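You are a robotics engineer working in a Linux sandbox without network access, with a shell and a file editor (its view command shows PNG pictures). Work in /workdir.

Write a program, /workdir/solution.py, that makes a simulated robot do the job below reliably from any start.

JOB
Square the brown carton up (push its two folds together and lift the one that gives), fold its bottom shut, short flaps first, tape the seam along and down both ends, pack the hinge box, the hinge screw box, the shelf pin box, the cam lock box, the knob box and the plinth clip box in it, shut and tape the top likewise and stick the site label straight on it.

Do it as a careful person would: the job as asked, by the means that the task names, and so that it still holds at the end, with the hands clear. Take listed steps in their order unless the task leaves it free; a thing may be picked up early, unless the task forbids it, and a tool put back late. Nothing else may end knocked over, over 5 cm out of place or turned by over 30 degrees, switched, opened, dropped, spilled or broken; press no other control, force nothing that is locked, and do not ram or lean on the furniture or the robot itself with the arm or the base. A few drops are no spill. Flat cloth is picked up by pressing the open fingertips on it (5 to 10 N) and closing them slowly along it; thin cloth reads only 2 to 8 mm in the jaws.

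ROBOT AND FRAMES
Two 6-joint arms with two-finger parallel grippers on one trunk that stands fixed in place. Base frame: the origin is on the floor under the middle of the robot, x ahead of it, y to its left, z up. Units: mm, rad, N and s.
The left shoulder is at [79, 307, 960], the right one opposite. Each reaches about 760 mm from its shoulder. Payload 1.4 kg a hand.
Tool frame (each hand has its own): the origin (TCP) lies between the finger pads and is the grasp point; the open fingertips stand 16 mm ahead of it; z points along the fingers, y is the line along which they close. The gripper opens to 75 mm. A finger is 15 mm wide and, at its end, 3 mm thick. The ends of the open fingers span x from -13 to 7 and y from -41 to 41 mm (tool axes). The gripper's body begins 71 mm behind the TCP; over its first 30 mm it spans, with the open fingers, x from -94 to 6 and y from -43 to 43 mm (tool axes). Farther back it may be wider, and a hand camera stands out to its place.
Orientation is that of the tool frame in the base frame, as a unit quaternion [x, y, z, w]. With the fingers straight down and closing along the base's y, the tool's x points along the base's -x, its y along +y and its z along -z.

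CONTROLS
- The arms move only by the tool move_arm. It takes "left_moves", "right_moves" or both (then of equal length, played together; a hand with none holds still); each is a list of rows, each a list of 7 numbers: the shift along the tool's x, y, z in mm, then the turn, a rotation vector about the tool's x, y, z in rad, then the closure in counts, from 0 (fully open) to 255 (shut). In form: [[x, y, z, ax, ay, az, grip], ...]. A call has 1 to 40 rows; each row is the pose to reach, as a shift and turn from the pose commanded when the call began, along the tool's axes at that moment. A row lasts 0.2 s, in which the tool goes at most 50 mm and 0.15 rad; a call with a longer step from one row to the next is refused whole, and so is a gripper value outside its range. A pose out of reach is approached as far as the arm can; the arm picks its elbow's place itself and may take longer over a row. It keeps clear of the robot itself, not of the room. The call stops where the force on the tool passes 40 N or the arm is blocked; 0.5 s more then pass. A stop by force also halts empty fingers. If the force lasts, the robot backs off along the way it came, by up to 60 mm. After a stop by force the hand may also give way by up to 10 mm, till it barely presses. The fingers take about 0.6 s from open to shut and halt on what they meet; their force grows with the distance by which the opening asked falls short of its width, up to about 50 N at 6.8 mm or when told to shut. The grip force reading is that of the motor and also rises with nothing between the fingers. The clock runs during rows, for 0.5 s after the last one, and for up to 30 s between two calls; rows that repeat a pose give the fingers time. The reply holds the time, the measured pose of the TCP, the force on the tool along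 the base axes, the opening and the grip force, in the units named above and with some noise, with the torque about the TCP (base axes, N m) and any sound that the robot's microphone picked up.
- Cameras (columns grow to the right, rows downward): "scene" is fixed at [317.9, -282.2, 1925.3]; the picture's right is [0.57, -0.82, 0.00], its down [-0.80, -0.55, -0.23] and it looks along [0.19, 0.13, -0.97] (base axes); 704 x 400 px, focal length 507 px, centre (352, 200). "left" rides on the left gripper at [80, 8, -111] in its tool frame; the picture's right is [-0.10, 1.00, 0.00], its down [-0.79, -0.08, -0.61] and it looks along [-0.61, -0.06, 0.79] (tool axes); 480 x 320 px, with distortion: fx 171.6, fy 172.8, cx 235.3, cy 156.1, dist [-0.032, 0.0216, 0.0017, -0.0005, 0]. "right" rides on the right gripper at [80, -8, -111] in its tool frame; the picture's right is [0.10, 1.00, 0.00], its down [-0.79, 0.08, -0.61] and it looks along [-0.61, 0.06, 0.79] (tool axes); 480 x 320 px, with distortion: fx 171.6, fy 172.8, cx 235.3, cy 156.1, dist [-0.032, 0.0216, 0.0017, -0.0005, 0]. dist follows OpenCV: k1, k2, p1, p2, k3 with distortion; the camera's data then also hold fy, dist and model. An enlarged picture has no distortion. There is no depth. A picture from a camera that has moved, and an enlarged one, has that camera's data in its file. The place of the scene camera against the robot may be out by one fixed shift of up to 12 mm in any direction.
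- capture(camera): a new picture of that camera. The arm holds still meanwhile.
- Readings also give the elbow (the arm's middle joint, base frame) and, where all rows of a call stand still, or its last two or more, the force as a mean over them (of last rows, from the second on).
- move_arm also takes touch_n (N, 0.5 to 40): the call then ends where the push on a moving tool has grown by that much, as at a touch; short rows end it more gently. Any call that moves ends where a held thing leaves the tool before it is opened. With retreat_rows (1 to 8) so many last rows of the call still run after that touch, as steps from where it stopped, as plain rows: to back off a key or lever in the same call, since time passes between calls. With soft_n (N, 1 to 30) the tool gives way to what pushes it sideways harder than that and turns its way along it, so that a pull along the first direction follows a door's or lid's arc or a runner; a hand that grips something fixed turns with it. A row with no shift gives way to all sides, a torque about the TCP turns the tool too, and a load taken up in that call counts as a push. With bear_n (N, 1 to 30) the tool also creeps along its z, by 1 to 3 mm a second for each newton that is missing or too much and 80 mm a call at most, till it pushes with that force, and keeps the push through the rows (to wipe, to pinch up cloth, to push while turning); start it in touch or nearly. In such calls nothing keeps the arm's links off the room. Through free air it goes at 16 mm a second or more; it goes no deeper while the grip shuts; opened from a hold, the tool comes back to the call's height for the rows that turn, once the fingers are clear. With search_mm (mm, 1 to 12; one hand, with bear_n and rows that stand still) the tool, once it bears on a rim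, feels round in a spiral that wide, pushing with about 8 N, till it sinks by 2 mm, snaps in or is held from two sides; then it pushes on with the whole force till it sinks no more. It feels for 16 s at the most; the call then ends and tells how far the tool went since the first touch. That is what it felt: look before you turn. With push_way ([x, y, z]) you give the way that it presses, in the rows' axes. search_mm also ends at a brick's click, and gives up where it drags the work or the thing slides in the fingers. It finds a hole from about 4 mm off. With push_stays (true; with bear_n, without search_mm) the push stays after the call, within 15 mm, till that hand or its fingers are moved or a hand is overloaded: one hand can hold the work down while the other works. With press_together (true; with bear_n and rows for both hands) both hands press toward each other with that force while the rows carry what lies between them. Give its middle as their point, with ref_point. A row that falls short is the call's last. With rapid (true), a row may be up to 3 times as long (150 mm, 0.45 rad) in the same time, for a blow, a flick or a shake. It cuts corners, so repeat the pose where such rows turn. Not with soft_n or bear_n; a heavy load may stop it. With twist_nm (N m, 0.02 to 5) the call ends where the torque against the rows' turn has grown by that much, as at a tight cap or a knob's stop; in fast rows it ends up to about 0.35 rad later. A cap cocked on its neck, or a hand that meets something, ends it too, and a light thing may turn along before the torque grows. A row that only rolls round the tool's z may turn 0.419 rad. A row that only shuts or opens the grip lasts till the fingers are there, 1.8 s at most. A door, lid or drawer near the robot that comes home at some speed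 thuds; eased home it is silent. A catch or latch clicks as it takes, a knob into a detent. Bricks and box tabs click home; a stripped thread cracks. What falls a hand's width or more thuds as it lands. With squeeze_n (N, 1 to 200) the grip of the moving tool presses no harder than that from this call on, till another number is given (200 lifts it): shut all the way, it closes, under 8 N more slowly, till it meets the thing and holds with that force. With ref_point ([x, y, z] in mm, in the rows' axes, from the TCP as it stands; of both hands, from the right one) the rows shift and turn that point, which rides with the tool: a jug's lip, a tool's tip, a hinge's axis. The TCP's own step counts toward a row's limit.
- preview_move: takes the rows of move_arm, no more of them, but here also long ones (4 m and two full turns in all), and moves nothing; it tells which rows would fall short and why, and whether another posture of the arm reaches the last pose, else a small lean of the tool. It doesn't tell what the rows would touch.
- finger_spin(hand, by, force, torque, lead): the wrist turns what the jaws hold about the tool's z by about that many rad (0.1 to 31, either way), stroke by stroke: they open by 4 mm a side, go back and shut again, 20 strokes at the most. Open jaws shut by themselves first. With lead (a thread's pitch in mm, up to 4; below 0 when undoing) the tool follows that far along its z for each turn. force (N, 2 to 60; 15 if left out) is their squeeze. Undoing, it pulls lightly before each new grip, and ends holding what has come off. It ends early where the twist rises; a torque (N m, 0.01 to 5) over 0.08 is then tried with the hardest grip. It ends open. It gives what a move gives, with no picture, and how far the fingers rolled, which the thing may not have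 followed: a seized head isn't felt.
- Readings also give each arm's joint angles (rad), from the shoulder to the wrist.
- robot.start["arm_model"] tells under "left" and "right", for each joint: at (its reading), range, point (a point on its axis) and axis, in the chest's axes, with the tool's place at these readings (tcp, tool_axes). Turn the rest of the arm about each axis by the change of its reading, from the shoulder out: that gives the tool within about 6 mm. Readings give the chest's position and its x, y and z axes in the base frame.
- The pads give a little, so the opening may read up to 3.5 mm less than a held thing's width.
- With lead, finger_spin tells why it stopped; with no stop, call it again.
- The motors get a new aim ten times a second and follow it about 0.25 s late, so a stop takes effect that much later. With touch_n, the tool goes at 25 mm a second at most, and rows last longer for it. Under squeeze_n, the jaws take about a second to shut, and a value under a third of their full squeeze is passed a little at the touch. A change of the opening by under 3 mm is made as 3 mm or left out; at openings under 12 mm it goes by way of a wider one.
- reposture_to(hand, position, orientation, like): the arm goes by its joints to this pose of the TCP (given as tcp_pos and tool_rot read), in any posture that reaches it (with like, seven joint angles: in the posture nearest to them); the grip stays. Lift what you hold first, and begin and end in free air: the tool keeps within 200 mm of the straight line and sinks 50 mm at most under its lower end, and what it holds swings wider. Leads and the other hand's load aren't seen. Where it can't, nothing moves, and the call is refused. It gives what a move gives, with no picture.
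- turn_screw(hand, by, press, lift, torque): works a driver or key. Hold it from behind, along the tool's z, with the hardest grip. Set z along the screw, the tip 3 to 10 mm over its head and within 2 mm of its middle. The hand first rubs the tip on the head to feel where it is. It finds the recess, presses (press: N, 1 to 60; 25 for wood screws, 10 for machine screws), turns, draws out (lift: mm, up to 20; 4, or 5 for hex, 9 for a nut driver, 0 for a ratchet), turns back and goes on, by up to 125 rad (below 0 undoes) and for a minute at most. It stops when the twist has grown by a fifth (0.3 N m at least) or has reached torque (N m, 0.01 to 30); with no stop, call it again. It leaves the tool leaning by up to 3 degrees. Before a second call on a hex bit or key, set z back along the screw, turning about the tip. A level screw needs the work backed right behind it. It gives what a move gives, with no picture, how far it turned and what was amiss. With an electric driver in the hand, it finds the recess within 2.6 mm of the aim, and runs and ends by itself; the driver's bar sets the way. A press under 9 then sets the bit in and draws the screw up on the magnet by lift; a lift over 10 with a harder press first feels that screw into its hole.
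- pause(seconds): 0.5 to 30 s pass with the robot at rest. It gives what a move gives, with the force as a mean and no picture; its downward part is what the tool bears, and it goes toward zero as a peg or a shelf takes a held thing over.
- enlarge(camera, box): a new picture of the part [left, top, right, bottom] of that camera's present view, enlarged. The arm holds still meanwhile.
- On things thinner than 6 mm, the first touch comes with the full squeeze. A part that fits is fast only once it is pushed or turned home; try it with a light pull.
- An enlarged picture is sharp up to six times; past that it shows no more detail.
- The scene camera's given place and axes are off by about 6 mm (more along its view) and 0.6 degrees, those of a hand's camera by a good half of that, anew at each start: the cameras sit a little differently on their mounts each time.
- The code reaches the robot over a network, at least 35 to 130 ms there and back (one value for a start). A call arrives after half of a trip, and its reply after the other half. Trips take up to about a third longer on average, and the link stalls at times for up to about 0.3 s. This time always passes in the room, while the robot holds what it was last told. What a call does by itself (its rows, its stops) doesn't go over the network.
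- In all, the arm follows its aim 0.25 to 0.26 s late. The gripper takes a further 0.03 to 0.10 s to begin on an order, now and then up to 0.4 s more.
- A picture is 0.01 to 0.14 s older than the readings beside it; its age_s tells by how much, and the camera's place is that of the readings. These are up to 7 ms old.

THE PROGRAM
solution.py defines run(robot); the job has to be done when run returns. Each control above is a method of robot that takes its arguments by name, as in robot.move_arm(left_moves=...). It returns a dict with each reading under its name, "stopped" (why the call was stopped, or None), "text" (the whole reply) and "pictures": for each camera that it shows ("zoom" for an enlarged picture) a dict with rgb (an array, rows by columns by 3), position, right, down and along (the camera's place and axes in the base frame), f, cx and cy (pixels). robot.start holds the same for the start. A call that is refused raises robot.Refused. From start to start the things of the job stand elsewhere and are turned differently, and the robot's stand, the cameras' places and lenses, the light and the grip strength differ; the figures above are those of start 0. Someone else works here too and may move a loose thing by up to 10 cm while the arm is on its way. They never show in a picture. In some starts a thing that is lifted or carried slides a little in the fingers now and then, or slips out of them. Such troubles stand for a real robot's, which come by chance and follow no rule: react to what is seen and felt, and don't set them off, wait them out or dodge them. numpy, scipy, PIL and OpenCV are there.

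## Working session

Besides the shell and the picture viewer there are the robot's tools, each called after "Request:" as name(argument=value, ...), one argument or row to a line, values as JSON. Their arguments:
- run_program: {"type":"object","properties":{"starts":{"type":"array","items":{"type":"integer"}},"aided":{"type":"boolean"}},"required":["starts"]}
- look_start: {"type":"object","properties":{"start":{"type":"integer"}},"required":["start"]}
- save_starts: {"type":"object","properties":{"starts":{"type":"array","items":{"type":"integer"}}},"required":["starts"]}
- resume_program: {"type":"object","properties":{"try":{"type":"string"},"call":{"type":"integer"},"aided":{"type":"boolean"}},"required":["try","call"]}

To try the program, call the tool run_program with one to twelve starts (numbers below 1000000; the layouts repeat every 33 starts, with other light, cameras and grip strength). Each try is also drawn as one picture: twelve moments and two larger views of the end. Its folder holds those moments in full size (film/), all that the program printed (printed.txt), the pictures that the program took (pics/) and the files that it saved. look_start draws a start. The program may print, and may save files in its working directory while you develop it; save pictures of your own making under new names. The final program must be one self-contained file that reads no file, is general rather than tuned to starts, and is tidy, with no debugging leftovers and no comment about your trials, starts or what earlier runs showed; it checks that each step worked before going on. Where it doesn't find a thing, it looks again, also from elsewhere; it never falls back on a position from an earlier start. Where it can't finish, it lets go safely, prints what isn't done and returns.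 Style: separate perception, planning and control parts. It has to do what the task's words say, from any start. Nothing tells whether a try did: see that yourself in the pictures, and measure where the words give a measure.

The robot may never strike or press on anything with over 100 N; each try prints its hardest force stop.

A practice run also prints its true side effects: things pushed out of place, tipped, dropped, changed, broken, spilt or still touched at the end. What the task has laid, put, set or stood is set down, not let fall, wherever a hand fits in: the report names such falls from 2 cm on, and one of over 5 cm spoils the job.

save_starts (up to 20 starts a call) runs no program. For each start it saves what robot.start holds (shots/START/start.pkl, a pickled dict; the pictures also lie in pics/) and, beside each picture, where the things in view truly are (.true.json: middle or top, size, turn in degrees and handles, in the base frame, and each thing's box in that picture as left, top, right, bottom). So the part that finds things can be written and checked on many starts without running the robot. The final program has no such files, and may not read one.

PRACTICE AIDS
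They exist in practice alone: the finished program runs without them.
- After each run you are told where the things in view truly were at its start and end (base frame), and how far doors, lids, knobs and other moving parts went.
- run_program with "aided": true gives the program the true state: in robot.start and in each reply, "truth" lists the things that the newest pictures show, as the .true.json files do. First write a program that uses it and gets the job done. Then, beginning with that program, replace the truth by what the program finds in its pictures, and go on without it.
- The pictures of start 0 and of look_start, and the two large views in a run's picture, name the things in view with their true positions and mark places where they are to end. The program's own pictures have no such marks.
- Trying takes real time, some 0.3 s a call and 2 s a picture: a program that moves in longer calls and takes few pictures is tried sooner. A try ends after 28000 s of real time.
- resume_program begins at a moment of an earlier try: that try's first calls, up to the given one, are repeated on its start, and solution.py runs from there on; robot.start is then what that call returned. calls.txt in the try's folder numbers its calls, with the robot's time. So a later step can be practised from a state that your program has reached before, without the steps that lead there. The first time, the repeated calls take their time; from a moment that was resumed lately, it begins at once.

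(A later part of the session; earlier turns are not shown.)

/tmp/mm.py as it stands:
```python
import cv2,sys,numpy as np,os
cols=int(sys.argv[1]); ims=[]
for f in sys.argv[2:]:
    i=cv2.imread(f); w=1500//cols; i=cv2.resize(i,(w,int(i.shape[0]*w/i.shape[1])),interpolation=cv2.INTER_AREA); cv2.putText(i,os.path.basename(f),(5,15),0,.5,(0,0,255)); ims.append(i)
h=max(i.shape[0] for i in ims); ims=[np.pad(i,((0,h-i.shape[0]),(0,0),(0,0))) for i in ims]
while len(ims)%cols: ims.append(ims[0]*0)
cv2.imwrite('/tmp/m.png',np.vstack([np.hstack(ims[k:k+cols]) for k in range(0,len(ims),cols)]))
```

Request:
run_program(
  starts=[115,116,117,118,119,120,121,122],
  aided=true,
)

```text
start 115: the program ran to its end; ended at 978 s after 643 calls; force stops 0; side effects: none; picture: runs/127_start115/film.png
truly, at the start (base frame, mm): brown carton middle [506.0, -263.0, 742.0], turned -71.0 degrees; hinge box middle [368.0, 70.0, 758.0], turned -89.0 degrees; brown carton inside top [464.0, -277.0, 828.0], turned -71.0 degrees; hinge screw box middle [667.0, 41.0, 756.0], turned -113.0 degrees; shelf pin box middle [409.0, 185.0, 754.0], turned 67.0 degrees; cam lock box middle [520.0, 141.0, 757.0], turned -74.0 degrees; knob box middle [460.0, -74.0, 759.0], turned 67.0 degrees; plinth clip box middle [342.0, -32.0, 757.0], turned -31.0 degrees; site label middle [672.0, -73.0, 815.0], turned -95.0 degrees; brown carton left bottom flap middle [409.0, -258.0, 749.0], turned to 0.0 degrees (shut 90.0, open 0.0); brown carton front bottom flap middle [417.0, -293.0, 742.0], turned to 0.0 degrees (shut 90.0, open 0.0); brown carton left wall middle [495.0, -229.0, 749.0], turned to 2.0 degrees (shut 90.0, open 0.0); brown carton left top flap middle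 [580.0, -201.0, 749.0], turned to 0.0 degrees (shut 90.0, open 0.0); brown carton front top flap middle [595.0, -233.0, 742.0], turned to 0.0 degrees (shut 90.0, open 0.0); brown carton back bottom flap middle [471.0, -454.0, 752.0], turned to 0.0 degrees (shut 90.0, open 0.0); brown carton back wall middle [560.0, -424.0, 752.0], turned to 178.0 degrees (shut 90.0, open 0.0)
truly, at the end (base frame, mm): brown carton middle [569.0, -305.0, 792.0], turned -71.0 degrees; hinge box middle [482.0, -411.0, 765.0], turned -162.0 degrees; hinge screw box middle [547.0, -394.0, 763.0], turned -162.0 degrees; shelf pin box middle [457.0, -339.0, 759.0], turned 22.0 degrees; cam lock box middle [516.0, -326.0, 762.0], turned -160.0 degrees; knob box middle [461.0, -348.0, 799.0], turned 19.0 degrees; plinth clip box middle [519.0, -342.0, 797.0], turned -159.0 degrees; site label middle [451.0, -351.0, 845.0], turned -162.0 degrees; brown carton back wall middle [405.0, -364.0, 792.0], turned to 90.5 degrees (shut 90.0, open 0.0)
truly, parts that move: brown carton left bottom flap turns from 90 (shut) to 0 (open) degrees: 0 at the start, 0 to 166.3 on the way, 89.7 at the end; brown carton front bottom flap turns from 90 (shut) to 0 (open) degrees: 0 at the start, -1.4 to 90.3 on the way, 90 at the end; brown carton left wall turns from 90 (shut) to 0 (open) degrees: 2 at the start, 2 to 135 on the way, 89.5 at the end; brown carton left top flap turns from 90 (shut) to 0 (open) degrees: 0 at the start, -1.5 to 163.7 on the way, 90 at the end; brown carton front top flap turns from 90 (shut) to 0 (open) degrees: 0 at the start, -1.7 to 90.3 on the way, 90.2 at the end; brown carton back bottom flap turns from 90 (shut) to 0 (open) degrees: 0 at the start, -3.1 to 90.3 on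 the way, 90 at the end; brown carton back wall turns from 90 (shut) to 0 (open) degrees: 178 at the start, 45 to 178 on the way, 90.5 at the end; brown carton back top flap turns from 90 (shut) to 0 (open) degrees: 0 at the start, -0.5 to 90.3 on the way, 90.2 at the end
The carton is packed, taped and labelled.

start 116: the program ran to its end; ended at 960 s after 633 calls; force stops 0; side effects: none; picture: runs/127_start116/film.png
truly, at the start (base frame, mm): brown carton middle [467.0, -259.0, 742.0], turned -98.0 degrees; hinge box middle [295.0, 4.0, 758.0], turned -2.0 degrees; brown carton inside top [423.0, -253.0, 828.0], turned -98.0 degrees; hinge screw box middle [313.0, 170.0, 756.0], turned -57.0 degrees; shelf pin box middle [395.0, -95.0, 754.0], turned 96.0 degrees; cam lock box middle [392.0, 70.0, 757.0], turned -88.0 degrees; knob box middle [392.0, -9.0, 759.0], turned -92.0 degrees; plinth clip box middle [408.0, 165.0, 757.0], turned -151.0 degrees; site label middle [515.0, -25.0, 815.0], turned -90.0 degrees; brown carton front bottom flap middle [374.0, -246.0, 742.0], turned to 0.0 degrees (shut 90.0, open 0.0); brown carton left bottom flap middle [383.0, -212.0, 749.0], turned to 0.0 degrees (shut 90.0, open 0.0); brown carton back bottom flap middle [351.0, -415.0, 752.0], turned to 0.0 degrees (shut 90.0, open 0.0); brown carton left wall middle [472.0, -224.0, 749.0], turned to 2.0 degrees (shut 90.0, open 0.0); brown carton back wall middle [444.0, -427.0, 752.0], turned to 178.0 degrees (shut 90.0, open 0.0); brown carton left top flap middle [561.0, -236.0, 749.0], turned to 0.0 degrees (shut 90.0, open 0.0); brown carton front top flap middle [560.0, -272.0, 742.0], turned to 0.0 degrees (shut 90.0, open 0.0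)
truly, at the end (base frame, mm): brown carton middle [524.0, -283.0, 792.0], turned -67.0 degrees; hinge box middle [442.0, -391.0, 765.0], turned -158.0 degrees; hinge screw box middle [505.0, -375.0, 763.0], turned -157.0 degrees; shelf pin box middle [417.0, -323.0, 759.0], turned 25.0 degrees; cam lock box middle [473.0, -304.0, 764.0], turned -154.0 degrees; knob box middle [420.0, -333.0, 799.0], turned -158.0 degrees; plinth clip box middle [476.0, -321.0, 798.0], turned -155.0 degrees; site label middle [411.0, -338.0, 845.0], turned -157.0 degrees; brown carton back wall middle [364.0, -351.0, 792.0], turned to 90.3 degrees (shut 90.0, open 0.0)
truly, parts that move: brown carton front bottom flap turns from 90 (shut) to 0 (open) degrees: 0 at the start, -2.2 to 90.3 on the way, 90 at the end; brown carton left bottom flap turns from 90 (shut) to 0 (open) degrees: 0 at the start, 0 to 164.3 on the way, 89.7 at the end; brown carton back bottom flap turns from 90 (shut) to 0 (open) degrees: 0 at the start, -4.3 to 90.3 on the way, 90 at the end; brown carton left wall turns from 90 (shut) to 0 (open) degrees: 2 at the start, 2 to 135 on the way, 89.7 at the end; brown carton back wall turns from 90 (shut) to 0 (open) degrees: 178 at the start, 45 to 178 on the way, 90.3 at the end; brown carton left top flap turns from 90 (shut) to 0 (open) degrees: 0 at the start, -1.5 to 161.8 on the way, 89.9 at the end; brown carton front top flap turns from 90 (shut) to 0 (open) degrees: 0 at the start, -1.8 to 90.3 on the way, 90.2 at the end; brown carton back top flap turns from 90 (shut) to 0 (open) degrees: 0 at the start, -0.4 to 90.3 on the way, 90.2 at the end
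The carton is packed, taped and labelled.

start 117: the program ran to its end; ended at 1165 s after 736 calls; force stops 0; side effects: none; picture: runs/127_start117/film.png
truly, at the start (base frame, mm): brown carton middle [341.0, -184.0, 742.0], turned -97.0 degrees; hinge box middle [475.0, 243.0, 758.0], turned 13.0 degrees; brown carton inside top [297.0, -179.0, 828.0], turned -97.0 degrees; hinge screw box middle [308.0, 283.0, 756.0], turned -134.0 degrees; shelf pin box middle [281.0, 28.0, 754.0], turned -76.0 degrees; cam lock box middle [323.0, 178.0, 757.0], turned -85.0 degrees; knob box middle [421.0, 137.0, 759.0], turned -129.0 degrees; plinth clip box middle [428.0, -1.0, 757.0], turned 60.0 degrees; site label middle [550.0, 93.0, 815.0], turned -85.0 degrees; brown carton left wall middle [346.0, -149.0, 749.0], turned to 2.0 degrees (shut 90.0, open 0.0); brown carton left bottom flap middle [257.0, -138.0, 749.0], turned to 0.0 degrees (shut 90.0, open 0.0); brown carton front bottom flap middle [248.0, -172.0, 742.0], turned to 0.0 degrees (shut 90.0, open 0.0); brown carton left top flap middle [435.0, -161.0, 749.0], turned to 0.0 degrees (shut 90.0, open 0.0); brown carton front top flap middle [435.0, -196.0, 742.0], turned to 0.0 degrees (shut 90.0, open 0.0); brown carton back wall middle [320.0, -353.0, 752.0], turned to 178.0 degrees (shut 90.0, open 0.0); brown carton back bottom flap middle [227.0, -341.0, 752.0], turned to 0.0 degrees (shut 90.0, open 0.0)
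truly, at the end (base frame, mm): brown carton middle [553.0, -301.0, 792.0], turned -68.0 degrees; hinge box middle [469.0, -410.0, 765.0], turned 22.0 degrees; brown carton inside top [472.0, -334.0, 748.0], turned -68.0 degrees; hinge screw box middle [532.0, -394.0, 763.0], turned -157.0 degrees; shelf pin box middle [444.0, -342.0, 757.0], turned -157.0 degrees; cam lock box middle [499.0, -322.0, 762.0], turned -157.0 degrees; knob box middle [447.0, -350.0, 797.0], turned -158.0 degrees; plinth clip box middle [504.0, -339.0, 797.0], turned 23.0 degrees; site label middle [441.0, -352.0, 845.0], turned -158.0 degrees; brown carton back wall middle [393.0, -368.0, 792.0], turned to 90.6 degrees (shut 90.0, open 0.0)
truly, parts that move: brown carton left wall turns from 90 (shut) to 0 (open) degrees: 2 at the start, 2 to 135 on the way, 89.4 at the end; brown carton left bottom flap turns from 90 (shut) to 0 (open) degrees: 0 at the start, 0 to 162.8 on the way, 89.7 at the end; brown carton front bottom flap turns from 90 (shut) to 0 (open) degrees: 0 at the start, -1.5 to 90.3 on the way, 90 at the end; brown carton left top flap turns from 90 (shut) to 0 (open) degrees: 0 at the start, -1.5 to 162.8 on the way, 89.9 at the end; brown carton front top flap turns from 90 (shut) to 0 (open) degrees: 0 at the start, -1.6 to 90.3 on the way, 90.2 at the end; brown carton back wall turns from 90 (shut) to 0 (open) degrees: 178 at the start, 45 to 178 on the way, 90.6 at the end; brown carton back bottom flap turns from 90 (shut) to 0 (open) degrees: 0 at the start, -5.9 to 90.3 on the way, 90 at the end; brown carton back top flap turns from 90 (shut) to 0 (open) degrees: 0 at the start, -1.8 to 90.3 on the way, 90.2 at the end
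Trying again, since a box is not where it was.
Trying again, since a box is not where it was.
The carton is packed, taped and labelled.

start 118: the program ran to its end; ended at 960 s after 608 calls; force stops 0; side effects: none; picture: runs/127_start118/film.png
truly, at the start (base frame, mm): brown carton middle [471.0, -203.0, 742.0], turned -70.0 degrees; hinge box middle [372.0, 243.0, 758.0], turned 164.0 degrees; brown carton inside top [429.0, -218.0, 828.0], turned -70.0 degrees; hinge screw box middle [403.0, 86.0, 756.0], turned -88.0 degrees; shelf pin box middle [334.0, -41.0, 754.0], turned -96.0 degrees; cam lock box middle [506.0, 233.0, 757.0], turned -103.0 degrees; knob box middle [551.0, 89.0, 759.0], turned -97.0 degrees; plinth clip box middle [519.0, -8.0, 757.0], turned 110.0 degrees; site label middle [662.0, 26.0, 815.0], turned -67.0 degrees; brown carton left bottom flap middle [375.0, -201.0, 749.0], turned to 0.0 degrees (shut 90.0, open 0.0); brown carton front bottom flap middle [383.0, -235.0, 742.0], turned to 0.0 degrees (shut 90.0, open 0.0); brown carton left wall middle [459.0, -170.0, 749.0], turned to 2.0 degrees (shut 90.0, open 0.0); brown carton left top flap middle [543.0, -139.0, 749.0], turned to 0.0 degrees (shut 90.0, open 0.0); brown carton front top flap middle [559.0, -170.0, 742.0], turned to 0.0 degrees (shut 90.0, open 0.0); brown carton back bottom flap middle [442.0, -395.0, 752.0], turned to 0.0 degrees (shut 90.0, open 0.0); brown carton back wall middle [530.0, -362.0, 752.0], turned to 178.0 degrees (shut 90.0, open 0.0)
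truly, at the end (base frame, mm): brown carton middle [569.0, -269.0, 792.0], turned -67.0 degrees; hinge box middle [488.0, -375.0, 765.0], turned 23.0 degrees; brown carton inside top [489.0, -304.0, 748.0], turned -67.0 degrees; hinge screw box middle [554.0, -361.0, 763.0], turned -156.0 degrees; shelf pin box middle [460.0, -308.0, 759.0], turned -155.0 degrees; cam lock box middle [516.0, -292.0, 762.0], turned -156.0 degrees; knob box middle [464.0, -320.0, 799.0], turned -157.0 degrees; plinth clip box middle [520.0, -309.0, 797.0], turned 25.0 degrees; site label middle [456.0, -324.0, 845.0], turned -157.0 degrees
truly, parts that move: brown carton left bottom flap turns from 90 (shut) to 0 (open) degrees: 0 at the start, 0 to 163.9 on the way, 89.7 at the end; brown carton front bottom flap turns from 90 (shut) to 0 (open) degrees: 0 at the start, -1.4 to 90.3 on the way, 90 at the end; brown carton left wall turns from 90 (shut) to 0 (open) degrees: 2 at the start, 2 to 135 on the way, 89.6 at the end; brown carton left top flap turns from 90 (shut) to 0 (open) degrees: 0 at the start, -1.4 to 162.7 on the way, 89.9 at the end; brown carton front top flap turns from 90 (shut) to 0 (open) degrees: 0 at the start, -1.8 to 90.3 on the way, 90.2 at the end; brown carton back bottom flap turns from 90 (shut) to 0 (open) degrees: 0 at the start, -2.5 to 90.3 on the way, 90 at the end; brown carton back wall turns from 90 (shut) to 0 (open) degrees: 178 at the start, 45 to 178 on the way, 90.4 at the end; brown carton back top flap turns from 90 (shut) to 0 (open) degrees: 0 at the start, -0.3 to 90.3 on the way, 90.2 at the end
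The carton is packed, taped and labelled.

start 119: the program ran to its end; ended at 938 s after 576 calls; force stops 0; side effects: none; picture: runs/127_start119/film.png
truly, at the start (base frame, mm): hinge box middle [386.0, 227.0, 758.0], turned -98.0 degrees; brown carton inside top [492.0, -140.0, 828.0], turned -103.0 degrees; hinge screw box middle [390.0, 141.0, 756.0], turned -104.0 degrees; shelf pin box middle [401.0, 41.0, 754.0], turned -81.0 degrees; cam lock box middle [555.0, 269.0, 757.0], turned -76.0 degrees; knob box middle [511.0, 143.0, 759.0], turned -107.0 degrees; plinth clip box middle [525.0, 29.0, 757.0], turned -92.0 degrees; site label middle [629.0, 104.0, 815.0], turned -66.0 degrees; brown carton front bottom flap middle [444.0, -129.0, 742.0], turned to 0.0 degrees (shut 90.0, open 0.0); brown carton left bottom flap middle [455.0, -96.0, 749.0], turned to 0.0 degrees (shut 90.0, open 0.0); brown carton back bottom flap middle [406.0, -295.0, 752.0], turned to 0.0 degrees (shut 90.0, open 0.0); brown carton right bottom flap middle [403.0, -330.0, 745.0], turned to -0.0 degrees (shut 90.0, open 0.0); brown carton left wall middle [543.0, -115.0, 749.0], turned to 2.0 degrees (shut 90.0, open 0.0); brown carton back wall middle [498.0, -315.0, 752.0], turned to 178.0 degrees (shut 90.0, open 0.0); brown carton front top flap middle [627.0, -170.0, 742.0], turned to 0.0 degrees (shut 90.0, open 0.0); brown carton left top flap middle [631.0, -135.0, 749.0], turned to 0.0 degrees (shut 90.0, open 0.0)
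truly, at the end (base frame, mm): brown carton middle [566.0, -289.0, 792.0], turned -63.0 degrees; hinge box middle [491.0, -397.0, 765.0], turned -156.0 degrees; brown carton inside top [489.0, -328.0, 748.0], turned -63.0 degrees; hinge screw box middle [556.0, -378.0, 763.0], turned -155.0 degrees; shelf pin box middle [458.0, -335.0, 757.0], turned -155.0 degrees; cam lock box middle [509.0, -313.0, 762.0], turned -150.0 degrees; knob box middle [428.0, -291.0, 782.0], turned -159.0 degrees; plinth clip box middle [516.0, -329.0, 797.0], turned -147.0 degrees; site label middle [629.0, 104.0, 815.0], turned -66.0 degrees; brown carton back top flap middle [409.0, -362.0, 886.0], turned to 0.4 degrees (shut 90.0, open 0.0)
truly, parts that move: brown carton front bottom flap turns from 90 (shut) to 0 (open) degrees: 0 at the start, -1.6 to 90.3 on the way, 90 at the end; brown carton left bottom flap turns from 90 (shut) to 0 (open) degrees: 0 at the start, 0 to 163 on the way, 89.7 at the end; brown carton back bottom flap turns from 90 (shut) to 0 (open) degrees: 0 at the start, -3.2 to 90.3 on the way, 90 at the end; brown carton right bottom flap turns from 90 (shut) to 0 (open) degrees: -0 at the start, -0 to 166.9 on the way, 89.7 at the end; brown carton left wall turns from 90 (shut) to 0 (open) degrees: 2 at the start, 2 to 135 on the way, 92.1 at the end; brown carton back wall turns from 90 (shut) to 0 (open) degrees: 178 at the start, 45 to 178 on the way, 87.9 at the end; brown carton front top flap turns from 90 (shut) to 0 (open) degrees: 0 at the start, -1.8 to 10.5 on the way, 1.1 at the end; brown carton left top flap turns from 90 (shut) to 0 (open) degrees: 0 at the start, -1.3 to 108.5 on the way, 63.3 at the end
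Trying again, since the flap has twisted out of the grip.
Trying again, since the flap has twisted out of the grip.
Trying again, since the flap has twisted out of the grip.
Stopped, since the flap has twisted out of the grip. Not done: fold the top, tape the top, stick the label on, smooth the label down, put the tape gun back, take the hands away.

start 120: the program ran to its end; ended at 942 s after 606 calls; force stops 0; side effects: none; picture: runs/127_start120/film.png
truly, at the start (base frame, mm): brown carton middle [495.0, -220.0, 742.0], turned -90.0 degrees; hinge box middle [382.0, 120.0, 758.0], turned -88.0 degrees; brown carton inside top [450.0, -220.0, 828.0], turned -90.0 degrees; hinge screw box middle [349.0, 50.0, 756.0], turned 98.0 degrees; shelf pin box middle [365.0, 194.0, 754.0], turned 104.0 degrees; cam lock box middle [580.0, 141.0, 757.0], turned 11.0 degrees; knob box middle [484.0, 156.0, 759.0], turned 102.0 degrees; plinth clip box middle [487.0, 46.0, 757.0], turned 69.0 degrees; site label middle [615.0, 25.0, 815.0], turned -90.0 degrees; brown carton left bottom flap middle [405.0, -185.0, 749.0], turned to 0.0 degrees (shut 90.0, open 0.0); brown carton front bottom flap middle [401.0, -220.0, 742.0], turned to 0.0 degrees (shut 90.0, open 0.0); brown carton left wall middle [495.0, -185.0, 749.0], turned to 2.0 degrees (shut 90.0, open 0.0); brown carton back bottom flap middle [401.0, -390.0, 752.0], turned to 0.0 degrees (shut 90.0, open 0.0); brown carton left top flap middle [585.0, -185.0, 749.0], turned to 0.0 degrees (shut 90.0, open 0.0); brown carton front top flap middle [589.0, -220.0, 742.0], turned to 0.0 degrees (shut 90.0, open 0.0); brown carton back wall middle [495.0, -390.0, 752.0], turned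 to 178.0 degrees (shut 90.0, open 0.0)
truly, at the end (base frame, mm): brown carton middle [557.0, -267.0, 792.0], turned -66.0 degrees; hinge box middle [478.0, -381.0, 765.0], turned -155.0 degrees; hinge screw box middle [539.0, -359.0, 763.0], turned 26.0 degrees; shelf pin box middle [447.0, -309.0, 759.0], turned 27.0 degrees; cam lock box middle [502.0, -290.0, 762.0], turned 25.0 degrees; knob box middle [451.0, -322.0, 799.0], turned 24.0 degrees; plinth clip box middle [506.0, -307.0, 797.0], turned 24.0 degrees; site label middle [446.0, -324.0, 845.0], turned -156.0 degrees
truly, parts that move: brown carton left bottom flap turns from 90 (shut) to 0 (open) degrees: 0 at the start, 0 to 161.7 on the way, 89.7 at the end; brown carton front bottom flap turns from 90 (shut) to 0 (open) degrees: 0 at the start, -1.5 to 90.3 on the way, 90 at the end; brown carton left wall turns from 90 (shut) to 0 (open) degrees: 2 at the start, 2 to 135 on the way, 89.7 at the end; brown carton back bottom flap turns from 90 (shut) to 0 (open) degrees: 0 at the start, -4.1 to 90.3 on the way, 90 at the end; brown carton left top flap turns from 90 (shut) to 0 (open) degrees: 0 at the start, -1.5 to 161.3 on the way, 89.9 at the end; brown carton front top flap turns from 90 (shut) to 0 (open) degrees: 0 at the start, -2.4 to 90.3 on the way, 90.2 at the end; brown carton back wall turns from 90 (shut) to 0 (open) degrees: 178 at the start, 45 to 178 on the way, 90.3 at the end; brown carton back top flap turns from 90 (shut) to 0 (open) degrees: 0 at the start, -0.2 to 90.3 on the way, 90.2 at the end
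The carton is packed, taped and labelled.

start 121: the program ran to its end; ended at 998 s after 613 calls; force stops 0; side effects: none; picture: runs/127_start121/film.png
truly, at the start (base frame, mm): brown carton middle [445.0, -220.0, 742.0], turned -90.0 degrees; hinge box middle [341.0, 190.0, 758.0], turned -101.0 degrees; brown carton inside top [400.0, -220.0, 828.0], turned -90.0 degrees; hinge screw box middle [332.0, 41.0, 756.0], turned -92.0 degrees; shelf pin box middle [332.0, -38.0, 754.0], turned -89.0 degrees; cam lock box middle [442.0, 120.0, 757.0], turned -88.0 degrees; knob box middle [447.0, 22.0, 759.0], turned -115.0 degrees; plinth clip box middle [476.0, 203.0, 757.0], turned -145.0 degrees; site label middle [565.0, 25.0, 815.0], turned -90.0 degrees; brown carton front bottom flap middle [351.0, -220.0, 742.0], turned to 0.0 degrees (shut 90.0, open 0.0); brown carton left bottom flap middle [355.0, -185.0, 749.0], turned to 0.0 degrees (shut 90.0, open 0.0); brown carton left wall middle [445.0, -185.0, 749.0], turned to 2.0 degrees (shut 90.0, open 0.0); brown carton back bottom flap middle [351.0, -390.0, 752.0], turned to 0.0 degrees (shut 90.0, open 0.0); brown carton back wall middle [445.0, -390.0, 752.0], turned to 178.0 degrees (shut 90.0, open 0.0); brown carton left top flap middle [535.0, -185.0, 749.0], turned to 0.0 degrees (shut 90.0, open 0.0); brown carton front top flap middle [539.0, -220.0, 742.0], turned to 0.0 degrees (shut 90.0, open 0.0)
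truly, at the end (base frame, mm): brown carton middle [578.0, -304.0, 792.0], turned -66.0 degrees; hinge box middle [497.0, -411.0, 765.0], turned 23.0 degrees; brown carton inside top [499.0, -339.0, 748.0], turned -66.0 degrees; hinge screw box middle [562.0, -395.0, 763.0], turned -157.0 degrees; shelf pin box middle [468.0, -345.0, 759.0], turned -154.0 degrees; cam lock box middle [526.0, -327.0, 764.0], turned -154.0 degrees; knob box middle [474.0, -355.0, 799.0], turned 23.0 degrees; plinth clip box middle [529.0, -343.0, 798.0], turned -154.0 degrees; site label middle [468.0, -357.0, 845.0], turned -156.0 degrees
truly, parts that move: brown carton front bottom flap turns from 90 (shut) to 0 (open) degrees: 0 at the start, -1.4 to 90.3 on the way, 90 at the end; brown carton left bottom flap turns from 90 (shut) to 0 (open) degrees: 0 at the start, 0 to 165.4 on the way, 89.7 at the end; brown carton left wall turns from 90 (shut) to 0 (open) degrees: 2 at the start, 2 to 135 on the way, 89.5 at the end; brown carton back bottom flap turns from 90 (shut) to 0 (open) degrees: 0 at the start, -4.5 to 90.3 on the way, 90 at the end; brown carton back wall turns from 90 (shut) to 0 (open) degrees: 178 at the start, 45 to 178 on the way, 90.5 at the end; brown carton left top flap turns from 90 (shut) to 0 (open) degrees: 0 at the start, -1.4 to 164.2 on the way, 89.9 at the end; brown carton front top flap turns from 90 (shut) to 0 (open) degrees: 0 at the start, -2.1 to 90.3 on the way, 90.2 at the end; brown carton back top flap turns from 90 (shut) to 0 (open) degrees: 0 at the start, 0 to 90.3 on the way, 90.2 at the end
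The carton is packed, taped and labelled.

start 122: the program ran to its end; ended at 998 s after 628 calls; force stops 0; side effects: none; picture: runs/127_start122/film.png
truly, at the start (base frame, mm): brown carton middle [545.0, -170.0, 742.0], turned -90.0 degrees; hinge box middle [432.0, 170.0, 758.0], turned -88.0 degrees; brown carton inside top [500.0, -170.0, 828.0], turned -90.0 degrees; hinge screw box middle [432.0, 91.0, 756.0], turned -92.0 degrees; shelf pin box middle [502.0, 250.0, 754.0], turned -74.0 degrees; cam lock box middle [542.0, 170.0, 757.0], turned -88.0 degrees; knob box middle [577.0, 16.0, 759.0], turned -168.0 degrees; plinth clip box middle [374.0, 7.0, 757.0], turned 178.0 degrees; site label middle [665.0, 75.0, 815.0], turned -90.0 degrees; brown carton front bottom flap middle [451.0, -170.0, 742.0], turned to 0.0 degrees (shut 90.0, open 0.0); brown carton left bottom flap middle [455.0, -135.0, 749.0], turned to 0.0 degrees (shut 90.0, open 0.0); brown carton back bottom flap middle [451.0, -340.0, 752.0], turned to 0.0 degrees (shut 90.0, open 0.0); brown carton left wall middle [545.0, -135.0, 749.0], turned to 2.0 degrees (shut 90.0, open 0.0); brown carton back wall middle [545.0, -340.0, 752.0], turned to 178.0 degrees (shut 90.0, open 0.0); brown carton left top flap middle [635.0, -135.0, 749.0], turned to 0.0 degrees (shut 90.0, open 0.0); brown carton front top flap middle [639.0, -170.0, 742.0], turned to 0.0 degrees (shut 90.0, open 0.0)
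truly, at the end (base frame, mm): brown carton middle [542.0, -267.0, 792.0], turned -66.0 degrees; hinge box middle [462.0, -375.0, 765.0], turned -156.0 degrees; hinge screw box middle [526.0, -360.0, 763.0], turned -156.0 degrees; shelf pin box middle [434.0, -309.0, 759.0], turned 26.0 degrees; cam lock box middle [489.0, -291.0, 762.0], turned -155.0 degrees; knob box middle [438.0, -318.0, 799.0], turned 24.0 degrees; plinth clip box middle [493.0, -308.0, 797.0], turned 27.0 degrees; site label middle [433.0, -322.0, 845.0], turned -156.0 degrees; brown carton back wall middle [384.0, -339.0, 792.0], turned to 90.5 degrees (shut 90.0, open 0.0)
truly, parts that move: brown carton front bottom flap turns from 90 (shut) to 0 (open) degrees: 0 at the start, -1.5 to 90.3 on the way, 90 at the end; brown carton left bottom flap turns from 90 (shut) to 0 (open) degrees: 0 at the start, 0 to 166 on the way, 89.7 at the end; brown carton back bottom flap turns from 90 (shut) to 0 (open) degrees: 0 at the start, -2.5 to 90.3 on the way, 90 at the end; brown carton left wall turns from 90 (shut) to 0 (open) degrees: 2 at the start, 2 to 135 on the way, 89.5 at the end; brown carton back wall turns from 90 (shut) to 0 (open) degrees: 178 at the start, 45 to 178 on the way, 90.5 at the end; brown carton left top flap turns from 90 (shut) to 0 (open) degrees: 0 at the start, -1.3 to 162.4 on the way, 89.9 at the end; brown carton front top flap turns from 90 (shut) to 0 (open) degrees: 0 at the start, -2.1 to 90.3 on the way, 90.2 at the end; brown carton right bottom flap turns from 90 (shut) to 0 (open) degrees: -0 at the start, -0 to 168 on the way, 89.7 at the end
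The carton is packed, taped and labelled.
```

```bash
cd /workdir/runs; ls -d 127*; cd 127_start119 2>/dev/null || cd 127*119*; ls | head -100; awk '!/ saw /{if(p)print p; p=""; print; next} {p=$0}' log.txt | tail -120
```

```text
127_start115
127_start116
127_start117
127_start118
127_start119
127_start120
127_start121
127_start122
calls.txt
cp_01.pkl
cp_02.pkl
cp_03.pkl
cp_04.pkl
cp_05.pkl
cp_06.pkl
cp_07.pkl
cp_08.pkl
cp_09.pkl
cp_10.pkl
cp_11.pkl
cp_12.pkl
cp_13.pkl
cp_14.pkl
cp_15.pkl
cp_16.pkl
cp_17.pkl
film
film.png
log.txt
peek_0121.jpg
peek_0123.jpg
peek_0126.jpg
peek_0129.jpg
peek_0143.jpg
peek_0145.jpg
peek_0162.jpg
peek_0183.jpg
peek_0195.jpg
peek_0260.jpg
peek_0306.jpg
peek_0332.jpg
peek_0348.jpg
peek_0375.jpg
peek_0402.jpg
peek_0429.jpg
peek_0441.jpg
peek_0443.jpg
peek_0446.jpg
peek_0459.jpg
peek_0461.jpg
peek_0476.jpg
peek_0506.jpg
peek_0537.jpg
peek_0567.jpg
pics
printed.txt
saw_0062.jpg
saw_0062.pkl
saw_0068.jpg
saw_0068.pkl
saw_0084.jpg
saw_0084.pkl
saw_0088.jpg
saw_0088.pkl
saw_0096.jpg
saw_0096.pkl
saw_0101.jpg
saw_0101.pkl
saw_0109.jpg
saw_0109.pkl
saw_0116.jpg
saw_0116.pkl
saw_0133.jpg
saw_0133.pkl
saw_0141.jpg
saw_0141.pkl
saw_0149.jpg
saw_0149.pkl
saw_0157.jpg
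saw_0157.pkl
saw_0167.jpg
saw_0167.pkl
saw_0173.jpg
saw_0173.pkl
saw_0180.jpg
saw_0180.pkl
saw_0188.jpg
saw_0188.pkl
saw_0199.jpg
saw_0199.pkl
saw_0208.jpg
saw_0208.pkl
saw_0248.jpg
saw_0248.pkl
saw_0256.jpg
saw_0256.pkl
saw_0263.jpg
saw_0263.pkl
saw_0269.jpg
saw_0269.pkl
saw_0278.jpg
saw_0278.pkl
saw_0283.jpg
saw_0283.pkl
saw_0291.jpg
saw_0291.pkl
saw_0296.jpg
saw_0296.pkl
[302]  saw carton by sl [0.34, 0.64] at 508,-316/24 moved -2,-1/0.2 spread 93 flaps 3,-1,0,1
[304] down | r tip 511,-393,764 lag -3,2,0 push 1,-1,-2 g51.2
   off [0.8 0.4 0.7]
   missing False slot 510,-394,749 -66 ([510.0, -399.0, 765.0], -156.0, 0)
plan BoxGrasp(84 20 0) 1.00
[309]  saw hinge screw box by sl [0.46, 0.53] at 384,138/168 moved -2,-6/1.4
[312] lifted | l tip 383,144,815 lag -3,1,-7 push 0,0,3 g45.5
[317]  saw hinge screw box by sl [0.47, 0.5] at 388,-67/1 moved -2,-7/1.0
plan BoxGrasp(55 20 0) 1.00
[322]  saw hinge screw box by srl [0.4, 0.57] at 389,-57/-1 moved 2,5/-0.9
[325] lifted | r tip 385,-65,819 lag -6,-4,-8 push 0,0,1 g45.5
plan Stow(0) 1.00
[328]  saw carton by sl [0.35, 0.68] at 507,-317/25 moved -1,0/0.1 spread 93 flaps 3,-1,0,1
[330] down | r tip 569,-373,771 lag 3,2,4 push 0,-1,-2 g45.5
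   off [ 7.7 -1.9  6.4]
   missing False slot 564,-374,749 -65 ([568.0, -377.0, 763.0], -154.0, 0)
plan BoxGrasp(84 20 0) 1.00
[337]  saw shelf pin box by srl [0.45, 0.64] at 396,51/9 moved -3,7/-0.6
[340] lifted | r tip 397,45,819 lag -2,-1,-5 push 0,0,1 g41.3
plan Stow(14) 1.00
[344]  saw carton by srl [0.32, 0.94] at 504,-318/25 moved -3,-1/-0.0 spread 93 flaps 3,-1,1,0
[346] down | r tip 483,-322,761 lag 3,0,4 push 0,0,-3 g41.3
   off [ 4.4 -2.1  3.9]
   missing False slot 478,-322,749 -65 ([480.0, -329.0, 760.0], -156.0, 3)
plan BoxGrasp(84 20 0) 0.95
[351]  saw cam lock box by sl [0.45, 0.52] at 552,267/16 moved 1,-6/1.8
[354] lifted | l tip 550,272,819 lag -1,-1,-6 push 0,0,1 g49.4
[359]  saw cam lock box by sl [0.44, 0.43] at 393,7/-1 moved 3,7/-0.7
plan BoxGrasp(84 20 0) 1.00
[364]  saw cam lock box by srl [0.42, 0.61] at 395,4/-1 moved 2,5/-1.0
[367] lifted | r tip 392,-2,818 lag -4,-1,-7 push 0,0,1 g49.4
plan Stow(14) 1.00
[371]  saw carton by srl [0.29, 0.92] at 504,-317/24 moved -1,0/-0.1 spread 93 flaps 3,-1,1,0
[373] down | r tip 529,-301,767 lag 0,0,3 push 0,0,-2 g49.4
   off [ 2.9 -0.9  3.5]
   missing True slot 528,-300,749 -66 ([529.0, -308.0, 763.0], -155.0, 3)
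plan BoxGrasp(72 20 0) 1.00
[378]  saw knob box by sl [0.4, 0.57] at 506,145/164 moved -2,-1/0.5
[381] lifted | l tip 504,148,820 lag -5,0,-10 push 0,0,2 g45.2
[386]  saw knob box by sl [0.43, 0.53] at 390,-5/0 moved 0,-5/0.4
plan BoxGrasp(84 20 0) 1.00
[391]  saw knob box by srl [0.31, 0.68] at 392,1/-0 moved 3,4/0.1
[394] lifted | r tip 391,-4,822 lag -3,-2,-7 push 0,0,1 g45.2
plan Stow(14) 1.00
[398]  saw carton by srl [0.28, 0.91] at 504,-317/25 moved 0,0/0.1 spread 93 flaps 3,-1,0,0
[400] down | r tip 485,-341,800 lag -1,0,3 push 0,0,-2 g45.2
   off [0.4 0.5 2.4]
   missing False slot 484,-341,784 -65 ([480.0, -342.0, 798.0], -156.0, 11)
plan BoxGrasp(72 12 0) 0.98
[405]  saw plinth clip box by sl [0.45, 0.57] at 521,29/1 moved -3,-4/2.9
[408] lifted | l tip 519,35,817 lag -2,3,-9 push -1,0,1 g43.2
[413]  saw plinth clip box by sl [0.45, 0.43] at 392,3/-1 moved 2,3/-0.8
plan BoxGrasp(84 20 0) 1.00
[418]  saw plinth clip box by srl [0.44, 0.72] at 392,2/-0 moved 1,4/-0.4
[421] lifted | r tip 391,-2,818 lag -3,-1,-6 push 0,0,1 g42.9
plan Stow(14) 1.00
[425]  saw carton by srl [0.28, 0.9] at 502,-318/24 moved -2,-1/-0.1 spread 93 flaps 3,-1,2,-2
[427] down | r tip 533,-319,796 lag 0,0,3 push 0,0,-2 g42.9
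   off [ 2.  -0.5  3.4]
   missing False slot 532,-320,782 -66 ([532.0, -325.0, 797.0], -155.0, 1)
== checkpoint 14 call 430 t704 -> straighten
== checkpoint 15 call 431 t705 -> bend_short_flaps
plan RightFlap(61) 1.00 LeftFlap(28 -85) 1.00
[436]  saw carton by srl [0.31, 0.81] at 504,-322/24 moved 2,-4/-0.9 spread 94 flaps -4,2,3,-1
plan Straddle(59) 1.00
[439] bent | r tip 530,-399,874 lag 14,-6,21 push -2,2,-1 g2.6
[440] right flap | l tip 454,-208,802 lag -7,10,-17 push 2,-3,-1 g0.0 | r tip 511,-369,828 lag 28,-6,27 push -1,1,-7 g49.7
    truth: carton 584,-286,792 yaw -66.0 tilt 90, bw 92, lbf 90, lw 88, rtf 106, rw 88
[442] braced | l tip 454,-208,802 lag -7,10,-17 push 2,-3,0 g0.0 | r tip 535,-423,821 lag 11,6,40 push 1,0,-11 g52.0
    truth: carton 584,-286,792 yaw -66.0 tilt 90, bw 92, lbf 90, lw 88, rbf 90, rtf 107, rw 88
[445] left flap | l tip 491,-279,825 lag 25,-37,81 push 1,-1,-7 g0.0 | r tip 532,-421,820 lag 5,14,38 push 2,-1,-11 g52.5
    truth: carton 584,-286,792 yaw -66.0 tilt 90, fbf 90, lbf 90, ltf 107, lw 88, rbf 90, rtf 107, rw 88
[451]  saw carton by srl [0.32, 0.79] at 508,-321/24 moved 4,0/0.6 spread 92 flaps -5,8,-1,2
    truth: carton 584,-286,792 yaw -66.0 tilt 90, bw 92, lbf 90, ltf 60, lw 88, rbf 90
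== checkpoint 16 call 452 t744 -> tuck_left_flap
plan Straddle(80) 1.00
[457]  saw carton by srl [0.34, 0.79] at 509,-320/24 moved 1,1/0.3 spread 92 flaps 64,51,-2,3
[458] straddle | r tip 451,-218,818 lag 16,-5,33 push 1,0,-13 g66.6
    truth: carton 584,-286,792 yaw -66.0 tilt 90, bbf 90, bw 92, fbf 90, lbf 90, ltf 108, lw 88
[460] squeezed | r tip 456,-228,821 lag 12,-11,23 push 0,1,-8 g39.5
    truth: carton 583,-286,792 yaw -66.0 tilt 90, bbf 90, bw 92, lbf 90, ltf 108, lw 88
[465]  saw carton by srl [0.34, 0.81] at 508,-319/24 moved -1,1/-0.2 spread 92 flaps 82,52,-2,2
    truth: bbf 90, bw 92, lbf 90, ltf 63, lw 88, rtf 64
== checkpoint 17 call 466 t760 -> crease_far_flap
plan HoldDown(14 84) 1.00 FarFlap(12) 1.00
[470]  saw carton by sl [0.41, 0.84] at 507,-319/24 moved -1,0/0.2 spread 93 flaps 82,54,-1,1
[475] bent | l tip 524,-212,906 lag 50,-27,140 push 4,-7,-11 g13.0
TROUBLE 475 the flap has twisted out of the grip
    truth: carton 581,-281,792 yaw -61.0 tilt 90, bw 88, ftf 10, ltf 64, rbf 90, rtf 103, rw 92
[484]  saw carton by srl [0.41, 0.9] at 504,-317/30 moved -3,2/6.0 spread 89 flaps 82,75,0,2
    truth: carton 580,-280,792 yaw -60.0 tilt 90, bw 88, ltf 63, lw 92, rtf 88
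plan EndDrag(5) 1.00
[496]  saw carton by srl [0.41, 0.72] at 498,-319/23 moved -2,-4/-0.9 spread 88 flaps 82,76,-1,2
    truth: carton 578,-292,792 yaw -67.0 tilt 90, bbf 90, bw 88, lbf 90, ltf 63, lw 92
plan HoldDown(14 84) 1.00 FarFlap(12) 1.00
[500]  saw carton by sl [0.41, 0.64] at 500,-317/23 moved 2,2/0.2 spread 88 flaps 82,76,-2,3
[505] bent | l tip 518,-217,906 lag 47,-29,140 push 7,-10,-12 g13.3
TROUBLE 505 the flap has twisted out of the grip
    truth: carton 572,-289,792 yaw -63.0 tilt 90, bw 88, ftf 10, ltf 64, rbf 90, rtf 104, rw 92
[514]  saw carton by srl [0.43, 0.9] at 494,-325/29 moved -6,-7/5.3 spread 89 flaps 87,87,0,1
    truth: carton 572,-289,792 yaw -62.0 tilt 90, bw 88, ltf 63, lw 92, rtf 87
plan EndDrag(5) 1.00
[526]  saw carton by srl [0.39, 0.73] at 489,-327/22 moved -11,-12/-2.4 spread 89 flaps 87,89,0,2
    truth: carton 570,-301,792 yaw -68.0 tilt 90, bbf 90, bw 88, lbf 90, ltf 63, lw 92
plan HoldDown(8 84) 0.98 FarFlap(12) 1.00
[531]  saw carton by srl [0.4, 0.73] at 491,-324/22 moved 2,2/0.3 spread 89 flaps 87,87,-2,3
[536] bent | l tip 512,-223,908 lag 48,-29,142 push 9,-13,-13 g13.0
TROUBLE 536 the flap has twisted out of the grip
    truth: carton 564,-297,792 yaw -65.0 tilt 90, bw 88, ftf 10, ltf 64, rbf 90, rtf 105, rw 92
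[545]  saw carton by srl [0.42, 0.91] at 485,-328/26 moved -5,-3/4.3 spread 88 flaps 87,116,0,2
    truth: carton 564,-295,792 yaw -64.0 tilt 90, bw 88, ltf 63, lw 92, rtf 88
plan EndDrag(5) 1.00
[557]  saw carton by srl [0.39, 0.72] at 491,-324/22 moved -9,-9/-2.0 spread 89 flaps 87,116,0,2
    truth: carton 572,-298,792 yaw -68.0 tilt 90, bbf 90, bw 88, lbf 90, ltf 63, lw 92
plan HoldDown(8 84) 0.94 FarFlap(12) 1.00
[561]  saw carton by sl [0.41, 0.61] at 493,-321/22 moved 2,3/0.1 spread 88 flaps 86,116,-2,3
[566] bent | l tip 514,-219,905 lag 47,-28,139 push 9,-13,-13 g13.5
TROUBLE 566 the flap has twisted out of the grip
    truth: carton 566,-293,792 yaw -64.0 tilt 90, bw 88, ftf 10, ltf 64, rbf 90, rtf 106, rw 92
GAVE UP 570 the flap has twisted out of the grip
```

```bash
cd /workdir/runs/127_start119; python3 /tmp/mm.py 3 peek_0375.jpg peek_0402.jpg peek_0429.jpg peek_0441.jpg peek_0443.jpg peek_0446.jpg peek_0459.jpg peek_0461.jpg peek_0476.jpg; python3 -c "
from PIL import Image; print(Image.open('/tmp/m.png').size)"
```

```text
(1500, 999)
```

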